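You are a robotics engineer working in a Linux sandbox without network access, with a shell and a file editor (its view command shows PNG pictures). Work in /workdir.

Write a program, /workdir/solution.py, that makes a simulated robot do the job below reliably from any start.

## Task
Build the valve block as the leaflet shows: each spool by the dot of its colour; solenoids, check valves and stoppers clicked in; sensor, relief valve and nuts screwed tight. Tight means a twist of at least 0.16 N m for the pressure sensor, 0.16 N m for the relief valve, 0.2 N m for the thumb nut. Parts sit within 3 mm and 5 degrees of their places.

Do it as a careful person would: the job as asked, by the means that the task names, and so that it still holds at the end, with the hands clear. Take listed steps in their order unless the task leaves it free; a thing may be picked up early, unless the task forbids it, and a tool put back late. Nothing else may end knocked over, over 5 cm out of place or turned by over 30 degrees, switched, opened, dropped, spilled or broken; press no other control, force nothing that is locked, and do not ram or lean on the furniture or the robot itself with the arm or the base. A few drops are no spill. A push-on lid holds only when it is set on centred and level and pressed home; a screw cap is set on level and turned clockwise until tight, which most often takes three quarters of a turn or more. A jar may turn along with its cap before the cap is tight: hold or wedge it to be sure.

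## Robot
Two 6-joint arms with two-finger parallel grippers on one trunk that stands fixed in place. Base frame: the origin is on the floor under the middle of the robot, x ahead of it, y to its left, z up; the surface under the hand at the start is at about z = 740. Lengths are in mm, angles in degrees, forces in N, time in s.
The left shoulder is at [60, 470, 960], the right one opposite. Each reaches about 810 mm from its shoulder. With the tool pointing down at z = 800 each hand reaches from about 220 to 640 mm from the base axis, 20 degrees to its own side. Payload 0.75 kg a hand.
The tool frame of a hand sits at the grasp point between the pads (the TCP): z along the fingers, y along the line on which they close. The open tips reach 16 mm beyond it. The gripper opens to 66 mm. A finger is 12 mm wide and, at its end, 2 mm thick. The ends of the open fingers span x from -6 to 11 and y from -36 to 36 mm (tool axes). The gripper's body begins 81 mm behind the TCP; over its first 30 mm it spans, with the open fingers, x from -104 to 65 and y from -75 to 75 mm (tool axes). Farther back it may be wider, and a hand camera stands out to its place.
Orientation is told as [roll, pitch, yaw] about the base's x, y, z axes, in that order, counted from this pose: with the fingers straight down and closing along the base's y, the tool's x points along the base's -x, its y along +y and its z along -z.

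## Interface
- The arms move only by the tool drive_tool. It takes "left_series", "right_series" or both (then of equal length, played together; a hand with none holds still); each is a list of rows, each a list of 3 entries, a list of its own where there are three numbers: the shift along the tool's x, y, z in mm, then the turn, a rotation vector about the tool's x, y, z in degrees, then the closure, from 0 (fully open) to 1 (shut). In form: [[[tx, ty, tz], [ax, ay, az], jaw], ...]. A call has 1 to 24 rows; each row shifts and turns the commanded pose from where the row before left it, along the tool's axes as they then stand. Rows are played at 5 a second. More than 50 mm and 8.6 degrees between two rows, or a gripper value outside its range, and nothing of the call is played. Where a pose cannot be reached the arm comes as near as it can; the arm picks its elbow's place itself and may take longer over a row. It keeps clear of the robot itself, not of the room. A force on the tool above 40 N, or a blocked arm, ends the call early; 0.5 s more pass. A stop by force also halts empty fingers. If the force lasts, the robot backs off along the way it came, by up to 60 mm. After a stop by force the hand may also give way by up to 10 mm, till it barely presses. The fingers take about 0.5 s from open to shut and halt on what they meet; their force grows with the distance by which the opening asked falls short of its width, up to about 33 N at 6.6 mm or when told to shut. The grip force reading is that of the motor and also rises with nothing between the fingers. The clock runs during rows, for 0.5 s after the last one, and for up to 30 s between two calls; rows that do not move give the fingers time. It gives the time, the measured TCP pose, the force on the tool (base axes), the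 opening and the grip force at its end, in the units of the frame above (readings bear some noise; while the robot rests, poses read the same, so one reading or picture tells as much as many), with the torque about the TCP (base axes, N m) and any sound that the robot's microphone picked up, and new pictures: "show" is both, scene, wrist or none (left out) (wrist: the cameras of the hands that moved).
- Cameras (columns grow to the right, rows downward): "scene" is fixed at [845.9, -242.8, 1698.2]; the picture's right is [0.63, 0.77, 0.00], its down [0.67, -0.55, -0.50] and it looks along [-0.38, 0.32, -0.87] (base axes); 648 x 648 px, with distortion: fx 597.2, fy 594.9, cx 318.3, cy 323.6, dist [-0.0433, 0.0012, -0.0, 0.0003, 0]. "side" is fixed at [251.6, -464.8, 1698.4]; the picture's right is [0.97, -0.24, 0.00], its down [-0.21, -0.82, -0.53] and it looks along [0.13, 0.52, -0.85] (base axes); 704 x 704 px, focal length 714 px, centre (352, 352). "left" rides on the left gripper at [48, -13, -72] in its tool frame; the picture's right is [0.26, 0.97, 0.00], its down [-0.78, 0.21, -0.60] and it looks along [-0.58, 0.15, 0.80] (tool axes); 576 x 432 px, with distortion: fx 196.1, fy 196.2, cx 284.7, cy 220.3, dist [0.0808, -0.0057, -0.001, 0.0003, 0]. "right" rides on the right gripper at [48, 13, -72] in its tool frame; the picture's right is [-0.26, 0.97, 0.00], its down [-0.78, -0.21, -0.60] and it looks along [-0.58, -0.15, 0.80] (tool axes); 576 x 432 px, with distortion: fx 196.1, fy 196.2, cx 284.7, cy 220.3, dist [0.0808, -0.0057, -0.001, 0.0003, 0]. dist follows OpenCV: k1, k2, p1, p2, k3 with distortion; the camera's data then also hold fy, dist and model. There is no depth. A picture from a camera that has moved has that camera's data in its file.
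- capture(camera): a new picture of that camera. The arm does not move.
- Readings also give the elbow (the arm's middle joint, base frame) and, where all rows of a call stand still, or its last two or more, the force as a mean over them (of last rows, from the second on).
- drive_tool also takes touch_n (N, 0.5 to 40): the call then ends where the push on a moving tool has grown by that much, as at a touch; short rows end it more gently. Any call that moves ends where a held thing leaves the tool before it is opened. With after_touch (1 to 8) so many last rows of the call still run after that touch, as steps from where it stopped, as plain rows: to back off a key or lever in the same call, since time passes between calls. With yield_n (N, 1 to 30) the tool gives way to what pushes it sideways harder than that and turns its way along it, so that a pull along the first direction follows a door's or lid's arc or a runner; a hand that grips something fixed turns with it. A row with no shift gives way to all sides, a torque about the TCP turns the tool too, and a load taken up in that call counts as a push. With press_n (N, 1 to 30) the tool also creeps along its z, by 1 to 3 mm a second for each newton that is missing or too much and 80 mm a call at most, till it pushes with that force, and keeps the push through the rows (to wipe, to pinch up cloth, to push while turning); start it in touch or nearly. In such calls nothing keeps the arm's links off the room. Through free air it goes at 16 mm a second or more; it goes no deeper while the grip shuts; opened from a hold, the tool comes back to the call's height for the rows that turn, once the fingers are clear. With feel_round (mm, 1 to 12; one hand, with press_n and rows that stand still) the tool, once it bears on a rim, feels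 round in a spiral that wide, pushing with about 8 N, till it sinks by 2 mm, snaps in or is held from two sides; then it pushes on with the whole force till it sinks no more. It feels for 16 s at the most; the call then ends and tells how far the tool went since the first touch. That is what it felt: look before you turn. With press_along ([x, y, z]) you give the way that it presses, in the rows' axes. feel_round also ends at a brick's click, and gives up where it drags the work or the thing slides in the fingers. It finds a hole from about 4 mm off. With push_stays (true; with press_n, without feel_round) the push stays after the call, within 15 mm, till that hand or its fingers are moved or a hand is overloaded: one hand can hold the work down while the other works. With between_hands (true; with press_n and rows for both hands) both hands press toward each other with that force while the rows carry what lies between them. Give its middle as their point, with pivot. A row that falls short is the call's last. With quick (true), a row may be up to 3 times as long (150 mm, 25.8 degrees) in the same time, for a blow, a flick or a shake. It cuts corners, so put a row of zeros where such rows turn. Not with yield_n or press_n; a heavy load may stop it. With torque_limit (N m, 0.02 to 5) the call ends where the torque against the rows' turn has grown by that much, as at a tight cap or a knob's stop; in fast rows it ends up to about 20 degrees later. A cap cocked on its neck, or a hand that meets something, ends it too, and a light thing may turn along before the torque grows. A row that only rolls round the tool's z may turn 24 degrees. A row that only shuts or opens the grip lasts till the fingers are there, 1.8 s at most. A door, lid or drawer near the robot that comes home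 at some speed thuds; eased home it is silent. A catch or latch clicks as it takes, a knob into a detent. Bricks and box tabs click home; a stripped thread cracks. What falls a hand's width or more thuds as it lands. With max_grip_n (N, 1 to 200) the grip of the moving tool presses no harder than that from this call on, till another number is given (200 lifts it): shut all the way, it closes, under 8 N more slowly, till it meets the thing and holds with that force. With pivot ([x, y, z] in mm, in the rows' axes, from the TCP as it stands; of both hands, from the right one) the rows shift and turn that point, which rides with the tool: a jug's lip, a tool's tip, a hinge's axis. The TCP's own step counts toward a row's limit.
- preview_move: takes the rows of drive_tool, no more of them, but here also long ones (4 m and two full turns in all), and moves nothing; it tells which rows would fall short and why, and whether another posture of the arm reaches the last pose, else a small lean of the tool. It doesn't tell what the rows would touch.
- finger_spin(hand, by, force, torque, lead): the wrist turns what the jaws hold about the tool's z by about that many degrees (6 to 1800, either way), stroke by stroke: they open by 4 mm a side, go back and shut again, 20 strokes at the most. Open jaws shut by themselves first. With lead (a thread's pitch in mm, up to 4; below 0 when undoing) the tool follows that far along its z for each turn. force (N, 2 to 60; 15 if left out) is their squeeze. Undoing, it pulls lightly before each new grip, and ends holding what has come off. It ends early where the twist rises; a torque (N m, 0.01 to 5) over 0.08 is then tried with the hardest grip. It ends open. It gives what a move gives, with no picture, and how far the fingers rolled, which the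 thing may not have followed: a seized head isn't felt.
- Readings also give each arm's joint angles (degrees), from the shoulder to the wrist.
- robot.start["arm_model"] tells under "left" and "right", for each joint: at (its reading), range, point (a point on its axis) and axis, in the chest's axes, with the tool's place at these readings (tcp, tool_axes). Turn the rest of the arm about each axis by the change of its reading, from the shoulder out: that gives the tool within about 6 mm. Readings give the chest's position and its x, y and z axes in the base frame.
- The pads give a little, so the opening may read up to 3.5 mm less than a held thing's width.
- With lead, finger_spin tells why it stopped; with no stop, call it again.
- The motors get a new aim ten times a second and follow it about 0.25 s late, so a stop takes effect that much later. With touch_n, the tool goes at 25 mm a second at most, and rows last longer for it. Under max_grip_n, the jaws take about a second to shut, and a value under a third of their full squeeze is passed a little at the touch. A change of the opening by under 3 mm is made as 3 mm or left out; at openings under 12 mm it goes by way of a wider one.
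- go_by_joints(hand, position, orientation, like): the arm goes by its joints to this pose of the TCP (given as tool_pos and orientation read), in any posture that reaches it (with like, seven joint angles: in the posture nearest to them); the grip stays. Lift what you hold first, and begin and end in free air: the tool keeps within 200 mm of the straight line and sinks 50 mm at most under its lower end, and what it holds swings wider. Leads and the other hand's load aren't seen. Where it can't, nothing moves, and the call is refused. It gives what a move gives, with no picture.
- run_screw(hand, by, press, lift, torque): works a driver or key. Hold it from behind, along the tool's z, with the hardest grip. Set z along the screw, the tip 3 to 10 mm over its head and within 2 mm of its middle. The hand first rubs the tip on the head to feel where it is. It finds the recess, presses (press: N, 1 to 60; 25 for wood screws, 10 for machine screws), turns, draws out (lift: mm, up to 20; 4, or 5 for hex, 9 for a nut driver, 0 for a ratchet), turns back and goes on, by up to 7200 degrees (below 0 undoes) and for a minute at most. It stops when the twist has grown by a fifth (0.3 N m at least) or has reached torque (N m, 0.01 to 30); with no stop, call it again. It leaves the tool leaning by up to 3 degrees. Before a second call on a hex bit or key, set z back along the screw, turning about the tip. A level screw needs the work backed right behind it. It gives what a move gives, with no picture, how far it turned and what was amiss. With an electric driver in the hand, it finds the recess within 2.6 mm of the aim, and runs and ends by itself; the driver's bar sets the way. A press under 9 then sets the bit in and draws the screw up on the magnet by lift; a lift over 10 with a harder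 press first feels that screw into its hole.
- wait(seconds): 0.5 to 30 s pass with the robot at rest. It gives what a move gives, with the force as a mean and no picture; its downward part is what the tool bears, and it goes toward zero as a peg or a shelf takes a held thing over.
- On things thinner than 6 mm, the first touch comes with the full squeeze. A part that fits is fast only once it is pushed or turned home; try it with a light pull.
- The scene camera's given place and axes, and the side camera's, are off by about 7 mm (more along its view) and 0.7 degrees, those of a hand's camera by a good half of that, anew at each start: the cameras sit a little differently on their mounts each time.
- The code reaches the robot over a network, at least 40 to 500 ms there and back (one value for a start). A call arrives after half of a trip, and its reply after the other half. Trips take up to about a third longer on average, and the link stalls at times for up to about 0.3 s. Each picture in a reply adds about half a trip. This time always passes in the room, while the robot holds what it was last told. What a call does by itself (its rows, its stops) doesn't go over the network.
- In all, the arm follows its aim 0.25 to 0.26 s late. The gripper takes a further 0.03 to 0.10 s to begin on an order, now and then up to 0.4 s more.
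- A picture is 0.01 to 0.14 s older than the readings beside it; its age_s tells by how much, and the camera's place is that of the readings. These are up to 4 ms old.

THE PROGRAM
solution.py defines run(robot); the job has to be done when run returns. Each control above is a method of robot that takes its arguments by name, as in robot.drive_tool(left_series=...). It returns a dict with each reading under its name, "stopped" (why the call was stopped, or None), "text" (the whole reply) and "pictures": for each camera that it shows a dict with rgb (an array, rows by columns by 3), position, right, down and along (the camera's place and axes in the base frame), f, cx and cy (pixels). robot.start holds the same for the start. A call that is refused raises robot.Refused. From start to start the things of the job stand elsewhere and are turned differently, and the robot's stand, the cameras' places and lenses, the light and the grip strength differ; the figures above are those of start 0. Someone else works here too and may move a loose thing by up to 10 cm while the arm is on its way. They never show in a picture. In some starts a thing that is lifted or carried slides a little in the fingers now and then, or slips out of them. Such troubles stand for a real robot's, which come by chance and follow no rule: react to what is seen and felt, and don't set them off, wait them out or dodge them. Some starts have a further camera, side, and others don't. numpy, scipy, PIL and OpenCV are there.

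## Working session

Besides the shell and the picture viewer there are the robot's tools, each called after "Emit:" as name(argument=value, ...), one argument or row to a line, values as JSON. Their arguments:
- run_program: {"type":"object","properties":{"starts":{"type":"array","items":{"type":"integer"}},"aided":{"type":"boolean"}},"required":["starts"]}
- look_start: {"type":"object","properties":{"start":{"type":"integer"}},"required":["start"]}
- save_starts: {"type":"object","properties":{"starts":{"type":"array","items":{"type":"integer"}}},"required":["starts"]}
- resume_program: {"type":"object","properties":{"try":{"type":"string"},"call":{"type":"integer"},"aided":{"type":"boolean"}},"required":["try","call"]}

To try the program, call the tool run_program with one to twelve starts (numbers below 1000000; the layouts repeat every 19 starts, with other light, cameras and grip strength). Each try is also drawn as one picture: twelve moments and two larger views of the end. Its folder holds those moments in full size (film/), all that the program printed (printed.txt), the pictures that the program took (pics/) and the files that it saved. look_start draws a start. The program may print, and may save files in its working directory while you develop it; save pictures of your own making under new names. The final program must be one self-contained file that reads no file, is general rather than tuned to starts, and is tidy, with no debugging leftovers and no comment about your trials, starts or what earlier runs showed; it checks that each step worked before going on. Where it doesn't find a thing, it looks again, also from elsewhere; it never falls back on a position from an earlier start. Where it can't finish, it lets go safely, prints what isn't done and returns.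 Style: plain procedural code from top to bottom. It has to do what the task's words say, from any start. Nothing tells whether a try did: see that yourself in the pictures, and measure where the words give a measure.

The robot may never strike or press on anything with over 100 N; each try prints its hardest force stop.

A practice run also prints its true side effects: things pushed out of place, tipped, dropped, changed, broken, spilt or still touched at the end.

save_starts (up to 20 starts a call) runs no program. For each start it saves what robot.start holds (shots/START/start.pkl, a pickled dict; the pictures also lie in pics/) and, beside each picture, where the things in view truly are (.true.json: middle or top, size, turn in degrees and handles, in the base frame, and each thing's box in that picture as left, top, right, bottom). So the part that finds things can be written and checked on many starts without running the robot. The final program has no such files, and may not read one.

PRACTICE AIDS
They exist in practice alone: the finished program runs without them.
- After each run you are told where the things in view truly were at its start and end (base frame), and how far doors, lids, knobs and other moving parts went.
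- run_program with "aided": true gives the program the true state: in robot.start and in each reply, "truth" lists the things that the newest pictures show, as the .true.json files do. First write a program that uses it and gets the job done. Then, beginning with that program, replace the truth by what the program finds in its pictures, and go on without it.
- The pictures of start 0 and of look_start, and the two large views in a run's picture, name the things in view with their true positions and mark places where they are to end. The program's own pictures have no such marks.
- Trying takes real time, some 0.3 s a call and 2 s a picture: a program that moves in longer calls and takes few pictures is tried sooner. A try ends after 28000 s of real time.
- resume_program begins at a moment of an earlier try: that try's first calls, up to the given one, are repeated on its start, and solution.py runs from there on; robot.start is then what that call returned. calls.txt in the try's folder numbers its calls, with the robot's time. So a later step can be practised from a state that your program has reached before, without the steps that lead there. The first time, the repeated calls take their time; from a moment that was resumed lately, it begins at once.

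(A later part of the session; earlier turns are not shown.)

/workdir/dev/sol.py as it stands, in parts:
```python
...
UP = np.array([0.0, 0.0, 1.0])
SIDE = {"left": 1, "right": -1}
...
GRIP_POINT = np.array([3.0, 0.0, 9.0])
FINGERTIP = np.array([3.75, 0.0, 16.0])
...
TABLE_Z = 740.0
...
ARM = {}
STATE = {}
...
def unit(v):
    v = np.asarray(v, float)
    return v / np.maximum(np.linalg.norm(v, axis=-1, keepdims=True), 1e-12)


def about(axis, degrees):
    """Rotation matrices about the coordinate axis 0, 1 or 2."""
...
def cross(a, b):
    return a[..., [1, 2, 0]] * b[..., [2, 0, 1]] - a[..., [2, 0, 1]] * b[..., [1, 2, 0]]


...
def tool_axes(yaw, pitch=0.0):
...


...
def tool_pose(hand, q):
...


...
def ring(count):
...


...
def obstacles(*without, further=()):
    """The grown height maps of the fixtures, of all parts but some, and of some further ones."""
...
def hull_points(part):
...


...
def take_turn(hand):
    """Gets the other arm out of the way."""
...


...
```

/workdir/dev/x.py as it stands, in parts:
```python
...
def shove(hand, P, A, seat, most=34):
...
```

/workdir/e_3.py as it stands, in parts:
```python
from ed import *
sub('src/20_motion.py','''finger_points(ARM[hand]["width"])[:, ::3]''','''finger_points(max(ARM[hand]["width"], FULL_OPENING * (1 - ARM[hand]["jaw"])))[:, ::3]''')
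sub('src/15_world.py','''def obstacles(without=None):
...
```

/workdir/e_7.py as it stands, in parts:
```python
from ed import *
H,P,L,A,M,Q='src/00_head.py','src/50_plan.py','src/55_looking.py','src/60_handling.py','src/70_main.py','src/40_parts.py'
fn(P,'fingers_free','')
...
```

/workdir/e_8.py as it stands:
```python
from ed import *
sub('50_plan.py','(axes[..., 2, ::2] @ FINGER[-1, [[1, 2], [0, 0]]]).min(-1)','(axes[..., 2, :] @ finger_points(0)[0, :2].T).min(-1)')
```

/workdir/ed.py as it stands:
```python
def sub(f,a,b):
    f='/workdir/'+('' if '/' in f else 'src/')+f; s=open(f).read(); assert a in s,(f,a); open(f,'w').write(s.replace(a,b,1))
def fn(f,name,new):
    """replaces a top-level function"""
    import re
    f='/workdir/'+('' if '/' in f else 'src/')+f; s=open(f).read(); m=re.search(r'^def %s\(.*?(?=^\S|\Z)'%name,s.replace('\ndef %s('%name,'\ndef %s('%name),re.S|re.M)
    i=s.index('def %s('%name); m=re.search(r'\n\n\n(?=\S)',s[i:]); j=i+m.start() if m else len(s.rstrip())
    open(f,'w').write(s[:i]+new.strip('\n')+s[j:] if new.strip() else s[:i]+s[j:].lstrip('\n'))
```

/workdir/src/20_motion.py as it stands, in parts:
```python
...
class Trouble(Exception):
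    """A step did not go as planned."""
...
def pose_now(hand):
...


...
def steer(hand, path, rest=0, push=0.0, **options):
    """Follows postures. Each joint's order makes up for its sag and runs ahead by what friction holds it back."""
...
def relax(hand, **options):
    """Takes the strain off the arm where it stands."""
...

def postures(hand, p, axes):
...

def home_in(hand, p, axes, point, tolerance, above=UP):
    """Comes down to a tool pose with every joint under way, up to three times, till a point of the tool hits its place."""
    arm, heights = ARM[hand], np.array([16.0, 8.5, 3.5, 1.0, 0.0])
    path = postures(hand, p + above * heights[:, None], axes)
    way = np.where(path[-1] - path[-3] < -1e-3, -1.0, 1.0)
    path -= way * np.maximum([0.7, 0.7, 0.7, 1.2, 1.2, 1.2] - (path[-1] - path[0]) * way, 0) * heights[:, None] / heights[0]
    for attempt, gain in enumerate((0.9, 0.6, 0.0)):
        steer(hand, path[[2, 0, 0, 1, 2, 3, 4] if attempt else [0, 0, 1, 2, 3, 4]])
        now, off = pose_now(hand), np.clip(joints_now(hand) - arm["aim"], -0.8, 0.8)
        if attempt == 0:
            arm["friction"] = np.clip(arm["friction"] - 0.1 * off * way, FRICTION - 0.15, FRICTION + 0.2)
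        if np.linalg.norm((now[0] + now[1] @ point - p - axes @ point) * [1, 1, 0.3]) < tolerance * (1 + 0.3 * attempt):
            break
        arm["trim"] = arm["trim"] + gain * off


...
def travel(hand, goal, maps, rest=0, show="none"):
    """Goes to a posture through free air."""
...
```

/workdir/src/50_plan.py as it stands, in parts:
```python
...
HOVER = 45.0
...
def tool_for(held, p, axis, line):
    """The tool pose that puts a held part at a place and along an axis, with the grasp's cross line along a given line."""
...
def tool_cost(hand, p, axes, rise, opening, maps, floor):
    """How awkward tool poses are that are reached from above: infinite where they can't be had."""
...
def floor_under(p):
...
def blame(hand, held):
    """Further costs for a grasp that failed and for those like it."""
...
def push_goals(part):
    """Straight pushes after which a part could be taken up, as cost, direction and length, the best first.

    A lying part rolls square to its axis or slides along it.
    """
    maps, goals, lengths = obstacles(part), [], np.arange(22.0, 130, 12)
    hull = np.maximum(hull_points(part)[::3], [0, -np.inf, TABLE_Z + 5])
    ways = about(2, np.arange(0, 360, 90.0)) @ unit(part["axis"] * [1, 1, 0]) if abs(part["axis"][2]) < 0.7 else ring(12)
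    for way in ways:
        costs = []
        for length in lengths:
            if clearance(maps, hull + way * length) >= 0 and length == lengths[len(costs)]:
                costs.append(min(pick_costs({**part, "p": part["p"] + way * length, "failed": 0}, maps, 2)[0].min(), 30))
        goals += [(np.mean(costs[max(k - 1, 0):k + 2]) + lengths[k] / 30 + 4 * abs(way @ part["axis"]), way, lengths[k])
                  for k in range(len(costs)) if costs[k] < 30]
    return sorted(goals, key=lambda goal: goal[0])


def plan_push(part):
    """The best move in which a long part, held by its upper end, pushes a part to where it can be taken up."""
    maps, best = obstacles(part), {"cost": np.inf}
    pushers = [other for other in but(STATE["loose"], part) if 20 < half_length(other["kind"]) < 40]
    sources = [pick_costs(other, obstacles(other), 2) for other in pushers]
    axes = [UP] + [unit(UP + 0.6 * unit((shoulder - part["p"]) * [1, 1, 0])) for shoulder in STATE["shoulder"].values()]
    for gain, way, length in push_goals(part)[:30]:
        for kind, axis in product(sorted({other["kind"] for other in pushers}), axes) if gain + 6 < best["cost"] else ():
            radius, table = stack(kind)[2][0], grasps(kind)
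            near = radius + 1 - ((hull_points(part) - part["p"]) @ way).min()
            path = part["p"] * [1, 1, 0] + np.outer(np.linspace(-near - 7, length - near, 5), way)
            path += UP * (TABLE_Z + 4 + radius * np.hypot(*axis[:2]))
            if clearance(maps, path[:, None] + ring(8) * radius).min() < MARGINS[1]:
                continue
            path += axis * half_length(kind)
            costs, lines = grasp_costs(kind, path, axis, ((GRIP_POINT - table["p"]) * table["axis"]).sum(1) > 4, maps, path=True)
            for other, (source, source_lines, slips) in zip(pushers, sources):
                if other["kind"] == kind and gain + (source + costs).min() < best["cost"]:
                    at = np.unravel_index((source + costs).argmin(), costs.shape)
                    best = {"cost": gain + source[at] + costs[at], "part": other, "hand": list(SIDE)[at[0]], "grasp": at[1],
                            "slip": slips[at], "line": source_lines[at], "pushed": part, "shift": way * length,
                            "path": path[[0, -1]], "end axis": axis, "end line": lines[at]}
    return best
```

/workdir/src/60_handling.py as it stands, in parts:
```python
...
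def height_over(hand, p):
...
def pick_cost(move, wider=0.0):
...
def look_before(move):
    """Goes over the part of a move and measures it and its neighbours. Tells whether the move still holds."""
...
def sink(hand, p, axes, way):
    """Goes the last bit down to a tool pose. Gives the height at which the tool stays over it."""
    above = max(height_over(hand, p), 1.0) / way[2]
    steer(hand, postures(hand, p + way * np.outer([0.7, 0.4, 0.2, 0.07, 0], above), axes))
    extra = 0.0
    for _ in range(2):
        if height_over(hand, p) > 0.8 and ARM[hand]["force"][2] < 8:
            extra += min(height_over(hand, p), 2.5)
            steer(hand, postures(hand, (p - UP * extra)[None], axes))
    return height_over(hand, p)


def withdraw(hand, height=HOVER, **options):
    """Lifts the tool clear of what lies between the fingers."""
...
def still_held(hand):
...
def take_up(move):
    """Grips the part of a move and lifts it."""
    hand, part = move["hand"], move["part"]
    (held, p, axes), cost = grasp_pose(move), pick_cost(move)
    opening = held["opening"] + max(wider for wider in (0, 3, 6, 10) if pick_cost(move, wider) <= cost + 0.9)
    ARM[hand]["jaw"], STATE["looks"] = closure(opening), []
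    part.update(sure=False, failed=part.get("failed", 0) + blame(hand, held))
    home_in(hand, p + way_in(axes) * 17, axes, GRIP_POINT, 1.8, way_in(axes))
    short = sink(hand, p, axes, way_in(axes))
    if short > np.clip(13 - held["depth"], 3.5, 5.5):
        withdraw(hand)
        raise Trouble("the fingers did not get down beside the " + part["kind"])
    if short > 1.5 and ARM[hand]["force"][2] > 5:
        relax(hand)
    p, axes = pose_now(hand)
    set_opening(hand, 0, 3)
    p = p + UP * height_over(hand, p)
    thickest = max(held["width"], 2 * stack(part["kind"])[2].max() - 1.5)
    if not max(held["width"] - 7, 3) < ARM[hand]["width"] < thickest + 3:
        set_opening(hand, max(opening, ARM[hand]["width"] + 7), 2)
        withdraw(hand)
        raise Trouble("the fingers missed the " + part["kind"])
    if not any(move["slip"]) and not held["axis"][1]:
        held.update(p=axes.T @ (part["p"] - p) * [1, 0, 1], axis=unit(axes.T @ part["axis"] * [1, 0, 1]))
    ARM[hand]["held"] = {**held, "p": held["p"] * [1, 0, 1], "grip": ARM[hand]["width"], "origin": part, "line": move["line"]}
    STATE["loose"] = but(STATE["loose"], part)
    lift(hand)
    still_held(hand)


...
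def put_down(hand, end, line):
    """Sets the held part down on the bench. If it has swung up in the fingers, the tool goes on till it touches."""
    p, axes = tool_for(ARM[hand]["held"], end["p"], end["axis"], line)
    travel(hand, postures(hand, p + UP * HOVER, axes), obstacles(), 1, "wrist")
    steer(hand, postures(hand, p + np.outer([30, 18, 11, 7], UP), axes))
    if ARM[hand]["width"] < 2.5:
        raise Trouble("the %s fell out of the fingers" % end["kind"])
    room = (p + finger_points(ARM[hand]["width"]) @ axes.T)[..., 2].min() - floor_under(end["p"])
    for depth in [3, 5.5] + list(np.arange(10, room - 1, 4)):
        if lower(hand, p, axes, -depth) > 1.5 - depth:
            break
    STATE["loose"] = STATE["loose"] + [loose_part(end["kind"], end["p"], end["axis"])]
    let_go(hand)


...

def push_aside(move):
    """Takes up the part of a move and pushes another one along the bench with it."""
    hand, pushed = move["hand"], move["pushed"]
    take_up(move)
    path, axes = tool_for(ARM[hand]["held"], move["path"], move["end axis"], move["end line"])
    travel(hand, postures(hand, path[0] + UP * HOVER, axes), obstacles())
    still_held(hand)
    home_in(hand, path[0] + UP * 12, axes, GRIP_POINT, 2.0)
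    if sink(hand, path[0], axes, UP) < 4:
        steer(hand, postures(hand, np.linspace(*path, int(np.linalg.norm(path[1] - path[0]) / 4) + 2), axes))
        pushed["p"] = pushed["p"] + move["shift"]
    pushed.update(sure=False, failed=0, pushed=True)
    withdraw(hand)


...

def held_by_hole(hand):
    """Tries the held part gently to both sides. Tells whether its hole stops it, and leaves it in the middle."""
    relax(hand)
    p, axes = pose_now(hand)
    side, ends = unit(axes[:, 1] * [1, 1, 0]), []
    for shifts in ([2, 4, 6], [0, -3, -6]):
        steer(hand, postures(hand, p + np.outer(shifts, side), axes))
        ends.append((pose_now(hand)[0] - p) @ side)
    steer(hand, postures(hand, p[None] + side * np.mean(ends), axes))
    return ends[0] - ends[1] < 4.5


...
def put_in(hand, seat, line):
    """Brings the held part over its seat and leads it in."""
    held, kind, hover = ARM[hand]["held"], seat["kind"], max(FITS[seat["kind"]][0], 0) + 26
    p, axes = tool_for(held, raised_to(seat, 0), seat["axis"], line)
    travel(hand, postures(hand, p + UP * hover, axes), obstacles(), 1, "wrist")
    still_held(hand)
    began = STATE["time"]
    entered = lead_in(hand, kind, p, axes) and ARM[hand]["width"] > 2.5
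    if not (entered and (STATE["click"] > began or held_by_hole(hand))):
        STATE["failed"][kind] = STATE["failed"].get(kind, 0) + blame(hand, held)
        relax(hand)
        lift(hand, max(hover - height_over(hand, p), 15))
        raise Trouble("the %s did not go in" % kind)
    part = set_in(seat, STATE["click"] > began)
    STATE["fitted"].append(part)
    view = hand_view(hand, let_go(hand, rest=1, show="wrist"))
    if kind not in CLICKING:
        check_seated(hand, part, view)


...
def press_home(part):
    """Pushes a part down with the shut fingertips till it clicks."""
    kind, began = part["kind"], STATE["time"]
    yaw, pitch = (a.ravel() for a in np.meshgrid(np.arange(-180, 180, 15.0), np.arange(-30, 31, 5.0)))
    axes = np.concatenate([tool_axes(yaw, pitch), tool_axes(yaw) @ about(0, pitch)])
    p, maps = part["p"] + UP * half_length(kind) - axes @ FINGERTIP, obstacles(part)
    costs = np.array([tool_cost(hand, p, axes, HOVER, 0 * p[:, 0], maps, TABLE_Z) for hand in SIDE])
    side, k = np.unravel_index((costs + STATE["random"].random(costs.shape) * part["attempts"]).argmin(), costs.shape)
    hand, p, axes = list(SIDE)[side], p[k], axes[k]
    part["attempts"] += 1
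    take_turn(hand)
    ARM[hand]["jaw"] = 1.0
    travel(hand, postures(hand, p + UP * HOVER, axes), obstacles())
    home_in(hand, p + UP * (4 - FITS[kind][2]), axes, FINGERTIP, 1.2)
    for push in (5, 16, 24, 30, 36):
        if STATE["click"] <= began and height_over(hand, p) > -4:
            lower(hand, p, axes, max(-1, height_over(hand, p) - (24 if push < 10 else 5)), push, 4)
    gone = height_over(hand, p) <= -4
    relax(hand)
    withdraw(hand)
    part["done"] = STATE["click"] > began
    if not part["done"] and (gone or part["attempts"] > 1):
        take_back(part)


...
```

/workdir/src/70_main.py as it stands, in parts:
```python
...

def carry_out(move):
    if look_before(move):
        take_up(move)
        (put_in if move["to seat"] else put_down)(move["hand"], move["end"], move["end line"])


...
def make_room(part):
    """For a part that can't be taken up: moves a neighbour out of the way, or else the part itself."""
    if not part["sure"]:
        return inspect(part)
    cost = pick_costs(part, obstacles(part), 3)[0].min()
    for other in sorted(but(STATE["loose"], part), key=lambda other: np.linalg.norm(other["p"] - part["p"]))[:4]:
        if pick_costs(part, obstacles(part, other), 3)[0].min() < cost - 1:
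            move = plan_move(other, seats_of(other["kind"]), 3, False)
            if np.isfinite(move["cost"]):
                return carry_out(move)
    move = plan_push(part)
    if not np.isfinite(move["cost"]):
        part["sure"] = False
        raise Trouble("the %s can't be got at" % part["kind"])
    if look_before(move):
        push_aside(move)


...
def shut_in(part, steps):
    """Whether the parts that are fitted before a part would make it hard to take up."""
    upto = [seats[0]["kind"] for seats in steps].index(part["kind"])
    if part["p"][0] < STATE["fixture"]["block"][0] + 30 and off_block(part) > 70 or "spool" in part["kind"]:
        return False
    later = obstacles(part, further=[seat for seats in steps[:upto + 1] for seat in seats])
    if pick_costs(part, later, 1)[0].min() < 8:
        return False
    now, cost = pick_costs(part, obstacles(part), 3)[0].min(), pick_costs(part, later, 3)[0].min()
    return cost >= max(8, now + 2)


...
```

```bash
cd /workdir && sed -n '/^def begin/,$p' src/30_fixtures.py; cat > /tmp/p1.py <<'E'
from ed import *
sub('50_plan.py','''    hull = np.maximum(hull_points(part)[::3], [0, -np.inf, TABLE_Z + 5])
    ways = about(2, np.arange(0, 360, 90.0)) @ unit(part["axis"] * [1, 1, 0]) if abs(part["axis"][2]) < 0.7 else ring(12)
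    for way in ways:
''','''    hull = np.maximum(hull_points(part)[::3] * 0.7 + part["p"] * 0.3, [0, -np.inf, TABLE_Z + 5])
    square = STATE["fixture"]["block"][3]
    askew = (np.degrees(np.arctan2(part["axis"][1], part["axis"][0])) - square + 45) % 90 - 45
    ways = ring(4) @ about(2, square + askew * (abs(askew) > 12)).T if abs(part["axis"][2]) < 0.7 else ring(12)
    for way in ways:
''')
sub('50_plan.py','''def plan_push(part):
''','''def leaning_axes():
    """Tool axes at all yaws that lean by up to 30 degrees about their x or y."""
    yaw, pitch = (a.ravel() for a in np.meshgrid(np.arange(-180, 180, 15.0), np.arange(-30, 31, 5.0)))
    return np.concatenate([tool_axes(yaw, pitch), tool_axes(yaw) @ about(0, pitch)])


def plan_nudge(part, worst=np.inf):
    """The best move in which the shut fingertips push a part to where taking it up costs less than some worst."""
    axes, maps, best = leaning_axes(), [obstacles()] + [obstacles(part)] * 4, {"cost": np.inf}
    floor, goals = floor_under(part["p"]), [goal for goal in push_goals(part) if goal[0] < worst]
    for (gain, way, length), aside, hand in product(goals[:14], (0, 2, -2), SIDE):
        near = 7 - ((hull_points(part) - part["p"]) @ way).min()
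        tips = np.append(part["p"][:2], floor + 7) + cross(UP, way) * aside + np.outer(np.linspace(-near - 10, length - near, 5), way)
        costs = np.zeros(len(axes))
        for tip, heights in zip(tips, maps):
            left = np.nonzero(gain + abs(aside) / 4 + costs < best["cost"])[0]
            found = tool_cost(hand, tip - axes[left] @ FINGERTIP, axes[left], HOVER, 0.0 * left, heights, floor)
            costs[left] = np.maximum(costs[left], found)
        k = costs.argmin()
        if gain + abs(aside) / 4 + costs[k] < best["cost"]:
            best = {"cost": gain + abs(aside) / 4 + costs[k], "hand": hand, "pushed": part, "shift": way * length,
                    "path": tips[[0, -1]] - axes[k] @ FINGERTIP, "axes": axes[k]}
    return best


def plan_push(part):
''')
sub('60_handling.py','''    kind, began = part["kind"], STATE["time"]
    yaw, pitch = (a.ravel() for a in np.meshgrid(np.arange(-180, 180, 15.0), np.arange(-30, 31, 5.0)))
    axes = np.concatenate([tool_axes(yaw, pitch), tool_axes(yaw) @ about(0, pitch)])
''','''    kind, began, axes = part["kind"], STATE["time"], leaning_axes()
''')
sub('60_handling.py','''def push_aside(move):
    """Takes up the part of a move and pushes another one along the bench with it."""
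    hand, pushed = move["hand"], move["pushed"]
    take_up(move)
    path, axes = tool_for(ARM[hand]["held"], move["path"], move["end axis"], move["end line"])
    travel(hand, postures(hand, path[0] + UP * HOVER, axes), obstacles())
    still_held(hand)
    home_in(hand, path[0] + UP * 12, axes, GRIP_POINT, 2.0)
    if sink(hand, path[0], axes, UP) < 4:
        steer(hand, postures(hand, np.linspace(*path, int(np.linalg.norm(path[1] - path[0]) / 4) + 2), axes))
        pushed["p"] = pushed["p"] + move["shift"]
    pushed.update(sure=False, failed=0, pushed=True)
    withdraw(hand)
''','''def shove(move, path, axes):
    """Comes down at the beginning of a straight path of the tool and follows it, with the pushed part of a move ahead."""
    hand, pushed = move["hand"], move["pushed"]
    home_in(hand, path[0] + UP * 14, axes, GRIP_POINT, 1.8)
    if sink(hand, path[0], axes, UP) < 4:
        steer(hand, postures(hand, np.linspace(*path, int(np.linalg.norm(path[1] - path[0]) / 4) + 2), axes))
        pushed["p"] = pushed["p"] + move["shift"] + (pose_now(hand)[0] - path[1]) * [1, 1, 0]
    pushed.update(sure=False, failed=0, pushed=True)
    relax(hand)
    withdraw(hand)


def push_aside(move):
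    """Takes up the part of a move and pushes another one along the bench with it."""
    hand = move["hand"]
    take_up(move)
    path, axes = tool_for(ARM[hand]["held"], move["path"], move["end axis"], move["end line"])
    travel(hand, postures(hand, path[0] + UP * HOVER, axes), obstacles())
    still_held(hand)
    shove(move, path, axes)


def nudge(move):
    """Pushes a part along the bench with the shut fingertips."""
    hand = move["hand"]
    take_turn(hand)
    ARM[hand]["jaw"], STATE["looks"] = 1.0, []
    STATE["tried at"].append(move["pushed"]["p"])
    travel(hand, postures(hand, move["path"][0] + UP * HOVER, move["axes"]), obstacles())
    shove(move, move["path"], move["axes"])
''')
sub('60_handling.py','''    part.update(sure=False, failed=part.get("failed", 0) + blame(hand, held))
''','''    part.update(sure=False, failed=part.get("failed", 0) + blame(hand, held))
    STATE["tried at"].append(part["p"])
''')
sub('60_handling.py','''    above = max(height_over(hand, p), 1.0) / way[2]
    steer(''','''    above = max(height_over(hand, p), 1.0) / way[2]
    if blocked(hand):
        return height_over(hand, p)
    steer(''')
sub('20_motion.py','''def home_in(hand,''','''def blocked(hand):
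    """Whether something holds the tool up over the place that it aims at."""
    return ARM[hand]["force"][2] > 8 and pose_now(hand)[0][2] - tool_pose(hand, ARM[hand]["aim"])[0][2] > 4


def home_in(hand,''')
sub('20_motion.py','''        if attempt == 0:
            arm["friction"]''','''        if blocked(hand):
            break
        if attempt == 0:
            arm["friction"]''')
sub('60_handling.py','''        if height_over(hand, p) > 0.8 and ARM[hand]["force"][2] < 8:
''','''        if 0.8 < height_over(hand, p) < 9 and ARM[hand]["force"][2] < 8:
''')
sub('60_handling.py','''def held_by_hole(hand):
    """Tries the held part gently to both sides. Tells whether its hole stops it, and leaves it in the middle."""
    relax(hand)
    p, axes = pose_now(hand)
    side, ends = unit(axes[:, 1] * [1, 1, 0]), []
    for shifts in ([2, 4, 6], [0, -3, -6]):
        steer(hand, postures(hand, p + np.outer(shifts, side), axes))
''','''def held_by_hole(hand, rise=0.0):
    """Tries the held part gently to both sides, raised by some mm. Tells whether its hole stops it, and leaves it in the middle."""
    relax(hand)
    p, axes = pose_now(hand)
    side, ends = unit(axes[:, 1] * [1, 1, 0]), []
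    for shifts in ([2, 4, 6], [0, -3, -6]):
        steer(hand, postures(hand, p + UP * rise + np.outer(shifts, side), axes))
''')
sub('60_handling.py','''    if not (entered and (STATE["click"] > began or held_by_hole(hand))):
''','''    # During a long search a part may give in the fingers and then stand beside its hole, held there by friction alone.
    rise = 4.0 * (STATE["time"] - began > 25 and kind != "nut")
    if not (entered and (STATE["click"] > began or held_by_hole(hand, rise))):
''')
sub('60_handling.py','''p + UP * hover, axes), obstacles(), 1, "wrist")''','''p + UP * hover, axes), obstacles(), 1)''')
sub('60_handling.py','''p + UP * HOVER, axes), obstacles(), 1, "wrist")''','''p + UP * HOVER, axes), obstacles(), 1)''')
sub('70_main.py','''def carry_out(move):
    if look_before(move):
        take_up(move)
''','''def tries_at(part):
    """How often a hand has tried to take or push something from where a part lies."""
    return sum(np.linalg.norm(place - part["p"]) < 10 for place in STATE["tried at"])


def carry_out(move):
    """Does a move. Where a cramped part has withstood a try, every other try is to push it into the open."""
    if look_before(move):
        if tries_at(move["part"]) % 2 and pick_cost(move) >= 8:
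            push = plan_nudge(move["part"], pick_cost(move))
            if np.isfinite(push["cost"]):
                return nudge(push)
        take_up(move)
''')
sub('70_main.py','''    move = plan_push(part)
    if not np.isfinite(move["cost"]):
        part["sure"] = False
        raise Trouble("the %s can't be got at" % part["kind"])
    if look_before(move):
''','''    move, push = plan_push(part), plan_nudge(part)
    if push["cost"] + 5 * tries_at(part) < move["cost"]:
        return nudge(push)
    if not np.isfinite(move["cost"]):
        part["sure"] = False
        raise Trouble("the %s can't be got at" % part["kind"])
    if look_before(move):
''')
sub('70_main.py','''    return cost >= max(8, now + 2)
''','''    return cost >= max(8, now + 2 * (tries_at(part) == 0))
''')
E
python3 /tmp/p1.py 2>&1 | tail -3; PYTHONPATH=. python3 /tmp/p1.py; diff -rq src bak/src_i
```

```text
def begin(robot):
    start = robot.start
    STATE.clear()
    STATE.update({"robot": robot, "fixture": {}, "sightings": [], "gain": {}, "lens": {}, "loose": [], "fitted": [], "click": -1.0,
                  "counts": dict(COUNTS), "last seen": {}, "looks": [], "failed": {}, "searches": 0,
                  "random": np.random.default_rng(0),
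                  "camera error": {camera: np.zeros(6) for camera in start["pictures"] if camera not in SIDE},
                  "shoulder": {hand: np.array([0.0, 0.0, start["chest position"][2]]) + start["arm_model"][hand]["point"][1]
                               for hand in SIDE}})
    for hand in SIDE:
        ARM[hand] = {"error": np.zeros(12), "jaw": 0.0, "held": None, "calibrated": False, "friction": FRICTION.copy(),
                     "trim": np.zeros(6), "barred": []}
    take_readings(start)
    for arm in ARM.values():
        arm.update(order=arm["read"].copy(), aim=arm["read"].copy(), way=np.zeros(6))


Files src/20_motion.py and bak/src_i/20_motion.py differ
Files src/50_plan.py and bak/src_i/50_plan.py differ
Files src/60_handling.py and bak/src_i/60_handling.py differ
Files src/70_main.py and bak/src_i/70_main.py differTraceback (most recent call last):
  File "/tmp/p1.py", line 2, in <module>
    sub('50_plan.py','''    hull = np.maximum(hull_points(part)[::3], [0, -np.inf, TABLE_Z + 5])
    ~~~^^^^^^^^^^^^^^^^^^^^^^^^^^^^^^^^^^^^^^^^^^^^^^^^^^^^^^^^^^^^^^^^^^^^^^^^^^^^^^^^^^^^^^^^^
        ways = about(2, np.arange(0, 360, 90.0)) @ unit(part["axis"] * [1, 1, 0]) if abs(part["axis"][2]) < 0.7 else ring(12)
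        ^^^^^^^^^^^^^^^^^^^^^^^^^^^^^^^^^^^^^^^^^^^^^^^^^^^^^^^^^^^^^^^^^^^^^^^^^^^^^^^^^^^^^^^^^^^^^^^^^^^^^^^^^^^^^^^^^^^^^
    ...<5 lines>...
        for way in ways:
        ^^^^^^^^^^^^^^^^
    ''')
    ^^^^
  File "/workdir/ed.py", line 2, in sub
    f='/workdir/'+('' if '/' in f else 'src/')+f; s=open(f).read(); assert a in s,(f,a); open(f,'w').write(s.replace(a,b,1))
                                                                           ^^^^^^
AssertionError: ('/workdir/src/50_plan.py', '    hull = np.maximum(hull_points(part)[::3], [0, -np.inf, TABLE_Z + 5])\n    ways = about(2, np.arange(0, 360, 90.0)) @ unit(part["axis"] * [1, 1, 0]) if abs(part["axis"][2]) < 0.7 else ring(12)\n    for way in ways:\n')
```

```bash
cd /workdir; cat src/30_fixtures.py | head -80; cat src/50_plan.py
```

```text
# ---------------------------------------------------------------- pictures

def make_view(picture, camera):
    """A picture with its camera's data, placed by the present calibration."""
    u, _, v = np.linalg.svd(np.array([picture["right"], picture["down"], picture["along"]], float).T)
    view = {"camera": camera, "rgb": np.ascontiguousarray(picture["rgb"]),
            "f": np.array([picture["f"], picture.get("fy", picture["f"])], float),
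            "centre": np.array([picture["cx"], picture["cy"]], float),
            "dist": np.array(picture.get("dist", np.zeros(5)), float),
            "told": (np.array(picture["position"], float), u @ v),
            "read": {hand: arm["read"].copy() for hand, arm in ARM.items()},
            "width": {hand: arm["width"] for hand, arm in ARM.items()}}
    place_view(view)
    return view


def place_view(view):
    camera = view["camera"]
    if camera in SIDE:
        view["p"], view["axes"] = camera_pose(camera, view["read"][camera], ARM[camera]["error"])
    else:
        error = STATE["camera error"][camera]
        view["p"], view["axes"] = view["told"][0] + error[:3], turn(error[3:]) @ view["told"][1]
    view["hidden"] = hidden_pixels(view)
    view.pop("evidence", None)


def outline(view, points, widen=0):
    """A mask of the pixels that the convex body round some points covers."""
    mask = np.zeros(view["rgb"].shape[:2], np.uint8)
    c = (points - view["p"]) @ view["axes"]
    uv = pixels(view, c[c[:, 2] > 0.3 * np.linalg.norm(c, axis=1)])
    if len(uv) > 2:
        hull = cv2.convexHull(uv.round().astype(np.int32))
        cv2.fillConvexPoly(mask, hull, 1)
        if widen:
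            cv2.polylines(mask, [hull], True, 1, 2 * widen)
    return mask


def hidden_pixels(view):
    """The pixels that show the robot itself."""
    hidden = 0
    for hand, arm in ARM.items():
        elbow, wrist, p, axes = arm_points(hand, view["read"][hand] + arm["error"][:6])
        for finger in finger_points(view["width"][hand]):
            for piece in (finger[finger[:, 2] > -65], finger[finger[:, 2] < -40] + [4, 0, 3]):
                hidden = hidden | outline(view, p + piece @ axes.T, 3 if arm["calibrated"] else 14)
        if hand == view["camera"]:
            hidden[int(len(hidden) * RAIL_IN_PICTURE):] = 1
        else:
            hidden = hidden | outline(view, p + body_points(hand) @ axes.T, 3)
            ball = np.vstack([ring(8), UP, -UP]) * 50
            for ends in ((STATE["shoulder"][hand], elbow), (elbow, wrist)):
                hidden = hidden | outline(view, np.vstack([end + ball for end in ends]))
    return hidden


def unseen(view, uv):
    return sample(view["hidden"], uv, 1) > 0


# ---------------------------------------------------------------- fixtures and calibration

def mark_points(name, count, scale=1.0, extra=0.0):
    marks = FIXTURES[name]["marks"]
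    return (marks * [1, 1, 0])[:, None] + ring(count)[None] * (marks[:, 2] * scale + extra)[:, None, None]


def log_green(view):
    return np.log(cv2.GaussianBlur(view["rgb"][..., 1].astype(np.float32), (0, 0), 0.7) + 10)


def find_fixture(view, name, likely=None):
    """Looks over the whole bench for a fixture's pattern of marks, most of all near a likely place. Gives the match and its pose."""
    step, z = 2.0, TABLE_Z + FIXTURES[name]["top"]
    xs, ys = np.arange(150, 900, step), np.arange(-800, 800, step)
    grid = np.stack(np.meshgrid(xs, ys, [z], indexing="ij"), -1)[:, :, 0]
    uv = project(view, grid)
    flat = sample(log_green(view), uv)


# ---------------------------------------------------------------- planning the grasps

CRAMPED = np.array([np.inf, 8.0, 4.5, 2.2, 0.8, 0.0, 0.0, 0.0])
HOVER = 45.0
REGRASP_COST = 9.0


def firm_grip(kind, height, depth, axis):
    """A part's middle in the tool frame and the width at which the fingers meet it, when it is gripped at about some height.

    The grip moves along the part till no finger's edge bears on a step, which would squeeze it out. Gives how far it moved, too.
    """
    p = np.array([3.5, 0, depth]) - (height - half_length(kind)) * axis
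    if kind == "strap":
        return p, 2 * stack(kind)[2][0], 0
    face = np.array([(x, 0, z) for z in np.arange(16, -30, -1.5)
                     for x in np.linspace(*(np.interp(z, FINGER[:, 0], FINGER[:, k]) for k in (1, 2)), 9)]) - p
    low, high, radii, _ = stack(kind)
    along, shifts = (face @ axis)[:, None], np.arange(-9, 9.1, 0.5)[:, None, None]
    room = (radii ** 2 - (face ** 2).sum(1, keepdims=True) + along ** 2) * (along + shifts > low) * (along + shifts < high)
    widths = 2 * np.sqrt(np.maximum(room.max((1, 2)), 0))
    firm = (ndimage.maximum_filter1d(widths, 11) - ndimage.minimum_filter1d(widths, 11) < 2.5) & (ndimage.minimum_filter1d(widths, 19) > 0)
    moved = np.where(firm & (np.abs(shifts.ravel()) < 4.6), np.abs(shifts.ravel() - 0.1), 12 + np.abs(shifts.ravel()))
    k = moved.argmin()
    return p - shifts[k, 0] * axis, widths[k], moved[k]


def grasps(kind):
    """The ways to hold a part, in the tool frame. The usual ones grip it where it can be fitted from."""
    key = ("grasps", kind)
    if key not in STATE:
        rows, (depth, *heights) = [], GRIPS[kind]
        for height in heights:
            for less, play in ((0, 9.0), (3 * (depth < 9), 6.5), (12 - depth, 6.5)):
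                for axis in about(1, -np.arange(-180, 180, 7.5)) @ -UP:
                    p, width, moved = firm_grip(kind, height, depth + less, axis)
                    usual = height == heights[0] and depth + less < 12 or kind == "strap"
                    cost = 0.3 * less + (play < 9) + 2 * (height != heights[0]) + 3 * (depth + less >= 12) + 0.5 * max(moved - 1, 0)
                    rows.append((p, axis, [0, 1, 0], depth + less, width, width + play, cost, usual))
        length = 2 * half_length(kind)
        for side, lean, depth, x in product((1, -1) if length < 60 else (), (0, 10, -10), (7, 9.5, 11.5), (0, 2, 3.5, 5, 7)):
            cost = 4 + abs(x - 3.5) + 3 * (depth > 10) + abs(lean) / 5
            rows.append(([x, 0, depth], about(0, lean)[:, 1] * side, [1, 0, 0], depth, length, length + 8 + abs(lean) / 10, cost, False))
        STATE[key] = dict(zip(("p", "axis", "across", "depth", "width", "opening", "cost", "usual"), map(np.array, zip(*rows))))
    return STATE[key]


def grasp(kind, index):
    return {"kind": kind, "index": index, **{name: column[index] for name, column in grasps(kind).items()}}


def tool_for(held, p, axis, line):
    """The tool pose that puts a held part at a place and along an axis, with the grasp's cross line along a given line."""
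    line = unit(line - axis * (line * axis).sum(-1, keepdims=True))
    axes = (np.stack([axis + 0 * line, line, cross(axis + 0 * line, line)], -1)
            @ np.stack([held["axis"], held["across"], cross(held["axis"], held["across"])], -2))
    return p - apply(axes, held["p"]), axes


def way_in(axes):
    """The steepest line along which the open fingers pass by what lies between them."""
    return unit(UP - axes[..., 1] * axes[..., 2:, 1])


def cross_lines(kind, axis, exact):
    """The lines square to a part's axis along which it may be gripped."""
    rolls = np.arange(0, 360, 7.5 if exact else 20)
    if abs(axis[2]) < 0.7:
        rolls = np.add.outer([0.0, 180.0], np.arange(-50, 51, 10) if exact else [-20, 0, 20]).ravel()
    rolls = np.radians([0, 180] if kind == "strap" else rolls)
    u, v = square_to(axis)
    return np.outer(np.cos(rolls), u) + np.outer(np.sin(rolls), v)


def tool_cost(hand, p, axes, rise, opening, maps, floor):
    """How awkward tool poses are that are reached from above: infinite where they can't be had."""
    q = posture(hand, p, axes)
    good = np.nonzero(slack(hand, q) > 0)[0]
    room = np.full(len(q), -1.0)
    room[good] = np.minimum(slack(hand, q[good]), slack(hand, posture(hand, p[good] + way_in(axes[good]) * rise, axes[good])))
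    cost = np.where(room > 0, np.maximum(14 - room, 0) / 5 + np.maximum(25 - q[:, 4], 0) / 8 + np.abs(q[:, 3]) / 70 + np.abs(q[:, 5]) / 250
                    + (angle_between(axes[:, :, 2], -UP) / 35) ** 2 + np.abs(axes[:, 2, 1]) * 6, np.inf)
    good = np.nonzero(room > 0)[0]
    if maps is not None and len(good):
        fingers = (finger_points(0) + opening[good, None, None, None] * np.array([[[0, 0.5, 0]], [[0, -0.5, 0]]])).reshape(len(good), -1, 3)
        fingers = (p[good, None] + fingers @ back(axes[good])).astype(np.float32)
        free = (fingers[..., 2] > height_at(maps[..., 0], fingers) - 0.8).all(1)
        cost[good[~free]], good, fingers = np.inf, good[free], fingers[free]
        if len(good):
            fingers[..., 2] = np.maximum(fingers[..., 2], floor + 9.5)
            body = arm_clearance(hand, maps, q[good], np.zeros((0, 3)))
            margin = np.minimum(np.maximum(clearance(maps, fingers), 0), np.where(body < 8, body * 0.6, body))
            cost[good] += CRAMPED[np.searchsorted(MARGINS, margin, side="right")]
    return cost


def loosened(held, axis, slip):
    """Grasps in which the closing fingers are to swing a part round by some degrees and to shift it by some mm, and its axis then."""
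    swing, shift = slip
    return ({**held, "p": held["p"] + [0, shift, 0], "opening": held["opening"] + 0.7 * abs(swing) + 2 * abs(shift)},
            about(2, swing) @ axis)


def floor_under(p):
    return height_at(STATE["heights"], p + ring(4) * 4).min()


def grasp_costs(kind, places, axis, wanted, maps=None, rise=HOVER, slip=(0, 0), path=False):
    """For a part at some places, or along a path of them: the cost of each wanted grasp by each hand, and its cross line."""
    table, axis = loosened(grasps(kind), axis, slip)
    lines, wanted = cross_lines(kind, axis, maps is not None), wanted & (table["opening"] <= FULL_OPENING)
    shift, axes = tool_for({name: table[name][:, None] for name in ("p", "axis", "across")}, np.zeros(3), axis, lines[None])
    tips = places[:, 2].max() + shift[..., 2] + (axes[..., 2, :] @ finger_points(0)[0, :2].T).min(-1)
    kept = np.nonzero((axes[..., 2, 2] < -0.5) & (np.abs(axes[..., 2, 1]) < 0.6) & (tips > TABLE_Z - 1) & wanted[:, None])
    p, axes = (places[:, None] + shift[kept]).reshape(-1, 3), np.tile(axes[kept], (len(places), 1, 1))
    opening = np.tile(table["opening"][kept[0]], len(places))
    costs = np.full((len(places), 2) + shift.shape[:2], np.inf, np.float32)
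    floor = floor_under(places[0])
    for k, hand in enumerate(SIDE):
        costs[:, k][:, kept[0], kept[1]] = tool_cost(hand, p, axes, rise, opening, maps, floor).reshape(len(places), -1)
    costs = costs.max(0) if path else costs
    return costs.min(-1) + table["cost"] / 2, lines[costs.argmin(-1)]


def pick_costs(part, maps, freedom):
    """For each hand and grasp: the cost of taking a part up, the cross line, and the slip as the fingers close."""
    kind, table = part["kind"], grasps(part["kind"])
    slips = [(0, 0)]
    if freedom > 2 and kind != "strap":
        slips += [(0, 7), (0, -7), (0, 14), (0, -14), (0, 21), (0, -21)]
        if abs(part["axis"][2]) < 0.4:
            slips += [(swing * a, shift * b) for swing, shift in ((7, 0), (15, 0), (30, 0), (43, 0), (15, 9), (30, 4))
                      for a in (1, -1) for b in (1, -1)]
    slips = np.array(list(dict.fromkeys(slips)))
    middle = (np.abs(((table["p"] - [3.5, 0, 9]) * table["axis"]).sum(1)) < 14) & (table["axis"][:, 1] == 0)
    costs, lines = (np.concatenate(column) for column in zip(*(
        grasp_costs(kind, part["p"][None], part["axis"], (table["usual"] | (freedom > 1)) & (middle | (abs(slip[0]) < 10)), maps, slip=slip)
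        for slip in slips)))
    costs = costs + (np.abs(slips) @ [0.11, 0.25] + 2 * slips.any(1))[:, None, None]
    best = costs.argmin(0)
    return costs.min(0) + part.get("failed", 0), np.take_along_axis(lines, best[None, ..., None], 0)[0], slips[best]


def seat(kind, x, y):
    """A part as it is to sit in the block."""
    half = STRAP_THICKNESS / 2 if kind == "strap" else half_length(kind)
    axis = about(2, STATE["fixture"]["block"][3])[:, 1] if kind == "strap" else UP
    return {"kind": kind, "p": on_fixture("block", [x, y, FITS[kind][2] + half]), "axis": axis}


def raised_to(seat, height):
    """The middle of a part that stands over its seat with its lower end at some height over the block's top."""
    return seat["p"] + UP * (height - FITS[seat["kind"]][2])


def seat_costs(seat, maps):
    kind, (meets, let_go, _) = seat["kind"], FITS[seat["kind"]]
    costs, lines = grasp_costs(kind, raised_to(seat, let_go)[None], seat["axis"], grasps(kind)["usual"], maps, max(meets, 0) - let_go + 28)
    return costs[0] + STATE["failed"].get(kind, 0), lines[0]


def blame(hand, held):
    """Further costs for a grasp that failed and for those like it."""
    alike = angle_between(grasps(held["kind"])["axis"], held["axis"]) < 20
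    return 1 + 3.0 * np.outer([other == hand for other in SIDE], alike)


def free_places(kind, maps, near):
    """Places on the mat with room for a part and the fingers, the nearest to a point first."""
    low, high = STATE["bench"]
    xs, ys = np.arange(low[0] + 55, STATE["fixture"]["block"][0] + 60, 14), np.arange(low[1] + 55, high[1] - 55, 14)
    grid = np.stack(np.meshgrid(xs, ys, [TABLE_Z]), -1).reshape(-1, 3)
    around = np.vstack([ring(8) * 12, ring(16) * (half_length(kind) + 10)]) + UP * 9.5
    grid = grid[clearance(maps, grid[:, None] + around) >= MARGINS[-1]]
    places = np.zeros((0, 3))
    for place in grid[np.argsort(np.linalg.norm(grid[:, :2] - near[:2], axis=1))]:
        if len(places) < 40 and np.linalg.norm(places - place, axis=1).min(initial=99) > 50:
            places = np.vstack([places, place])
    return places


def on_its_head(part):
    return bool(part["axis"][2] < -0.9)


def stations(part, maps, near, wanted):
    """Poses in which a part can be put down to be gripped anew, with a first guess at the costs of the grasps there."""
    kind = part["kind"]
    places, poses, costs = free_places(kind, maps, near), [], [np.zeros((0, 2, len(wanted)))]
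    for axis in [UP] * (kind != "check valve") + [-UP] * on_its_head(part) + list(ring(12)) if len(places) else []:
        middles = places + UP * (half_length(kind) if axis[2] else stack(kind)[2].max())
        poses += [{"kind": kind, "p": p, "axis": axis} for p in middles]
        costs.append(grasp_costs(kind, middles, axis, wanted)[0] + 1.5)
    return poses, np.concatenate(costs)


def plan_move(part, seats, freedom, to_seat=True, holder=None):
    """The next move of a part toward one of some seats. Freedom 1 allows ways over the table, 2 any grasp, 3 slips."""
    kind, maps, usual = part["kind"], obstacles(part), grasps(part["kind"])["usual"]
    if holder is None:
        source, source_lines, slips = pick_costs(part, maps, freedom)
    else:
        source, source_lines, slips = np.full((2, len(usual)), np.inf), np.zeros((2, len(usual), 3)), np.zeros((2, len(usual), 2))
        source[list(SIDE).index(holder), ARM[holder]["held"]["index"]] = 0
    ends, onward = list(seats), np.zeros(len(seats))
    costs, lines = (list(column) for column in zip(*(seat_costs(seat, maps) for seat in seats)))
    costs, wanted = np.array(costs), usual | (source.min(0) < source.min() + 4) | on_its_head(part)
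    if freedom and kind != "strap" and np.isfinite(source).any():
        poses, guessed = stations(part, obstacles(), (part["p"] + seats[0]["p"]) / 2, wanted)
        ends, lines, costs = ends + poses, lines + [None] * len(poses), np.concatenate([costs, guessed])
        onward = np.append(onward, np.full(len(poses), np.inf))
    barred = np.where((np.arange(len(ends)) < len(seats))[:, None, None] & (slips.any(-1) | (not to_seat)), np.inf, 0)
    for _ in range(40):
        rests = [onward]
        for _ in range(2):
            holding = (costs + rests[-1][:, None, None]).min(0)
            rests.append(np.minimum(onward, (costs + holding).min((1, 2)) + REGRASP_COST))
        chain, start = [], source + barred
        for rest in rests[::-1]:
            options = start + costs + rest[:, None, None]
            chain.append((options.min(),) + np.unravel_index(options.argmin(), options.shape))
            start = costs[chain[-1][1]]
            if chain[-1][1] < len(seats):
                break
        vague = [end for _, end, _, _ in chain if lines[end] is None]
        if not vague or not np.isfinite(chain[0][0]):
            break
        for end in vague:
            costs[end], lines[end] = (a[0] for a in grasp_costs(kind, ends[end]["p"][None], ends[end]["axis"], wanted, maps))
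    total, end, hand, index = chain[0]
    if not np.isfinite(total) or lines[end] is None:
        return {"cost": np.inf}
    return {"cost": total, "part": part, "hand": list(SIDE)[hand], "grasp": index, "slip": slips[hand, index], "end": ends[end],
            "to seat": end < len(seats), "line": source_lines[hand, index], "end line": lines[end][hand, index]}


def best_move(parts, seats):
    """The best move of any of some parts; more freedom is taken only where the moves without it are awkward."""
    best = {"cost": np.inf}
    for freedom, enough in enumerate((REGRASP_COST + 6, REGRASP_COST + 14, REGRASP_COST + 20, np.inf)):
        best = min([best] + [plan_move(part, seats, freedom) for part in parts], key=lambda move: move["cost"])
        if best["cost"] < enough:
            break
    return best


def push_goals(part):
    """Straight pushes after which a part could be taken up, as cost, direction and length, the best first.

    A lying part rolls square to its axis or slides along it.
    """
    maps, goals, lengths = obstacles(part), [], np.arange(22.0, 130, 12)
    hull = np.maximum(hull_points(part)[::3] * 0.7 + part["p"] * 0.3, [0, -np.inf, TABLE_Z + 5])
    square = STATE["fixture"]["block"][3]
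    askew = (np.degrees(np.arctan2(part["axis"][1], part["axis"][0])) - square + 45) % 90 - 45
    ways = ring(4) @ about(2, square + askew * (abs(askew) > 12)).T if abs(part["axis"][2]) < 0.7 else ring(12)
    for way in ways:
        costs = []
        for length in lengths:
            if clearance(maps, hull + way * length) >= 0 and length == lengths[len(costs)]:
                costs.append(min(pick_costs({**part, "p": part["p"] + way * length, "failed": 0}, maps, 2)[0].min(), 30))
        goals += [(np.mean(costs[max(k - 1, 0):k + 2]) + lengths[k] / 30 + 4 * abs(way @ part["axis"]), way, lengths[k])
                  for k in range(len(costs)) if costs[k] < 30]
    return sorted(goals, key=lambda goal: goal[0])


def leaning_axes():
    """Tool axes at all yaws that lean by up to 30 degrees about their x or y."""
    yaw, pitch = (a.ravel() for a in np.meshgrid(np.arange(-180, 180, 15.0), np.arange(-30, 31, 5.0)))
    return np.concatenate([tool_axes(yaw, pitch), tool_axes(yaw) @ about(0, pitch)])


def plan_nudge(part, worst=np.inf):
    """The best move in which the shut fingertips push a part to where taking it up costs less than some worst."""
    axes, maps, best = leaning_axes(), [obstacles()] + [obstacles(part)] * 4, {"cost": np.inf}
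    floor, goals = floor_under(part["p"]), [goal for goal in push_goals(part) if goal[0] < worst]
    for (gain, way, length), aside, hand in product(goals[:14], (0, 2, -2), SIDE):
        near = 7 - ((hull_points(part) - part["p"]) @ way).min()
        tips = np.append(part["p"][:2], floor + 7) + cross(UP, way) * aside + np.outer(np.linspace(-near - 10, length - near, 5), way)
        costs = np.zeros(len(axes))
        for tip, heights in zip(tips, maps):
            left = np.nonzero(gain + abs(aside) / 4 + costs < best["cost"])[0]
            found = tool_cost(hand, tip - axes[left] @ FINGERTIP, axes[left], HOVER, 0.0 * left, heights, floor)
            costs[left] = np.maximum(costs[left], found)
        k = costs.argmin()
        if gain + abs(aside) / 4 + costs[k] < best["cost"]:
            best = {"cost": gain + abs(aside) / 4 + costs[k], "hand": hand, "pushed": part, "shift": way * length,
                    "path": tips[[0, -1]] - axes[k] @ FINGERTIP, "axes": axes[k]}
    return best


def plan_push(part):
    """The best move in which a long part, held by its upper end, pushes a part to where it can be taken up."""
    maps, best = obstacles(part), {"cost": np.inf}
    pushers = [other for other in but(STATE["loose"], part) if 20 < half_length(other["kind"]) < 40]
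    sources = [pick_costs(other, obstacles(other), 2) for other in pushers]
    axes = [UP] + [unit(UP + 0.6 * unit((shoulder - part["p"]) * [1, 1, 0])) for shoulder in STATE["shoulder"].values()]
    for gain, way, length in push_goals(part)[:30]:
        for kind, axis in product(sorted({other["kind"] for other in pushers}), axes) if gain + 6 < best["cost"] else ():
            radius, table = stack(kind)[2][0], grasps(kind)
            near = radius + 1 - ((hull_points(part) - part["p"]) @ way).min()
            path = part["p"] * [1, 1, 0] + np.outer(np.linspace(-near - 7, length - near, 5), way)
            path += UP * (TABLE_Z + 4 + radius * np.hypot(*axis[:2]))
            if clearance(maps, path[:, None] + ring(8) * radius).min() < MARGINS[1]:
                continue
            path += axis * half_length(kind)
            costs, lines = grasp_costs(kind, path, axis, ((GRIP_POINT - table["p"]) * table["axis"]).sum(1) > 4, maps, path=True)
            for other, (source, source_lines, slips) in zip(pushers, sources):
                if other["kind"] == kind and gain + (source + costs).min() < best["cost"]:
                    at = np.unravel_index((source + costs).argmin(), costs.shape)
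                    best = {"cost": gain + source[at] + costs[at], "part": other, "hand": list(SIDE)[at[0]], "grasp": at[1],
                            "slip": slips[at], "line": source_lines[at], "pushed": part, "shift": way * length,
                            "path": path[[0, -1]], "end axis": axis, "end line": lines[at]}
    return best
```

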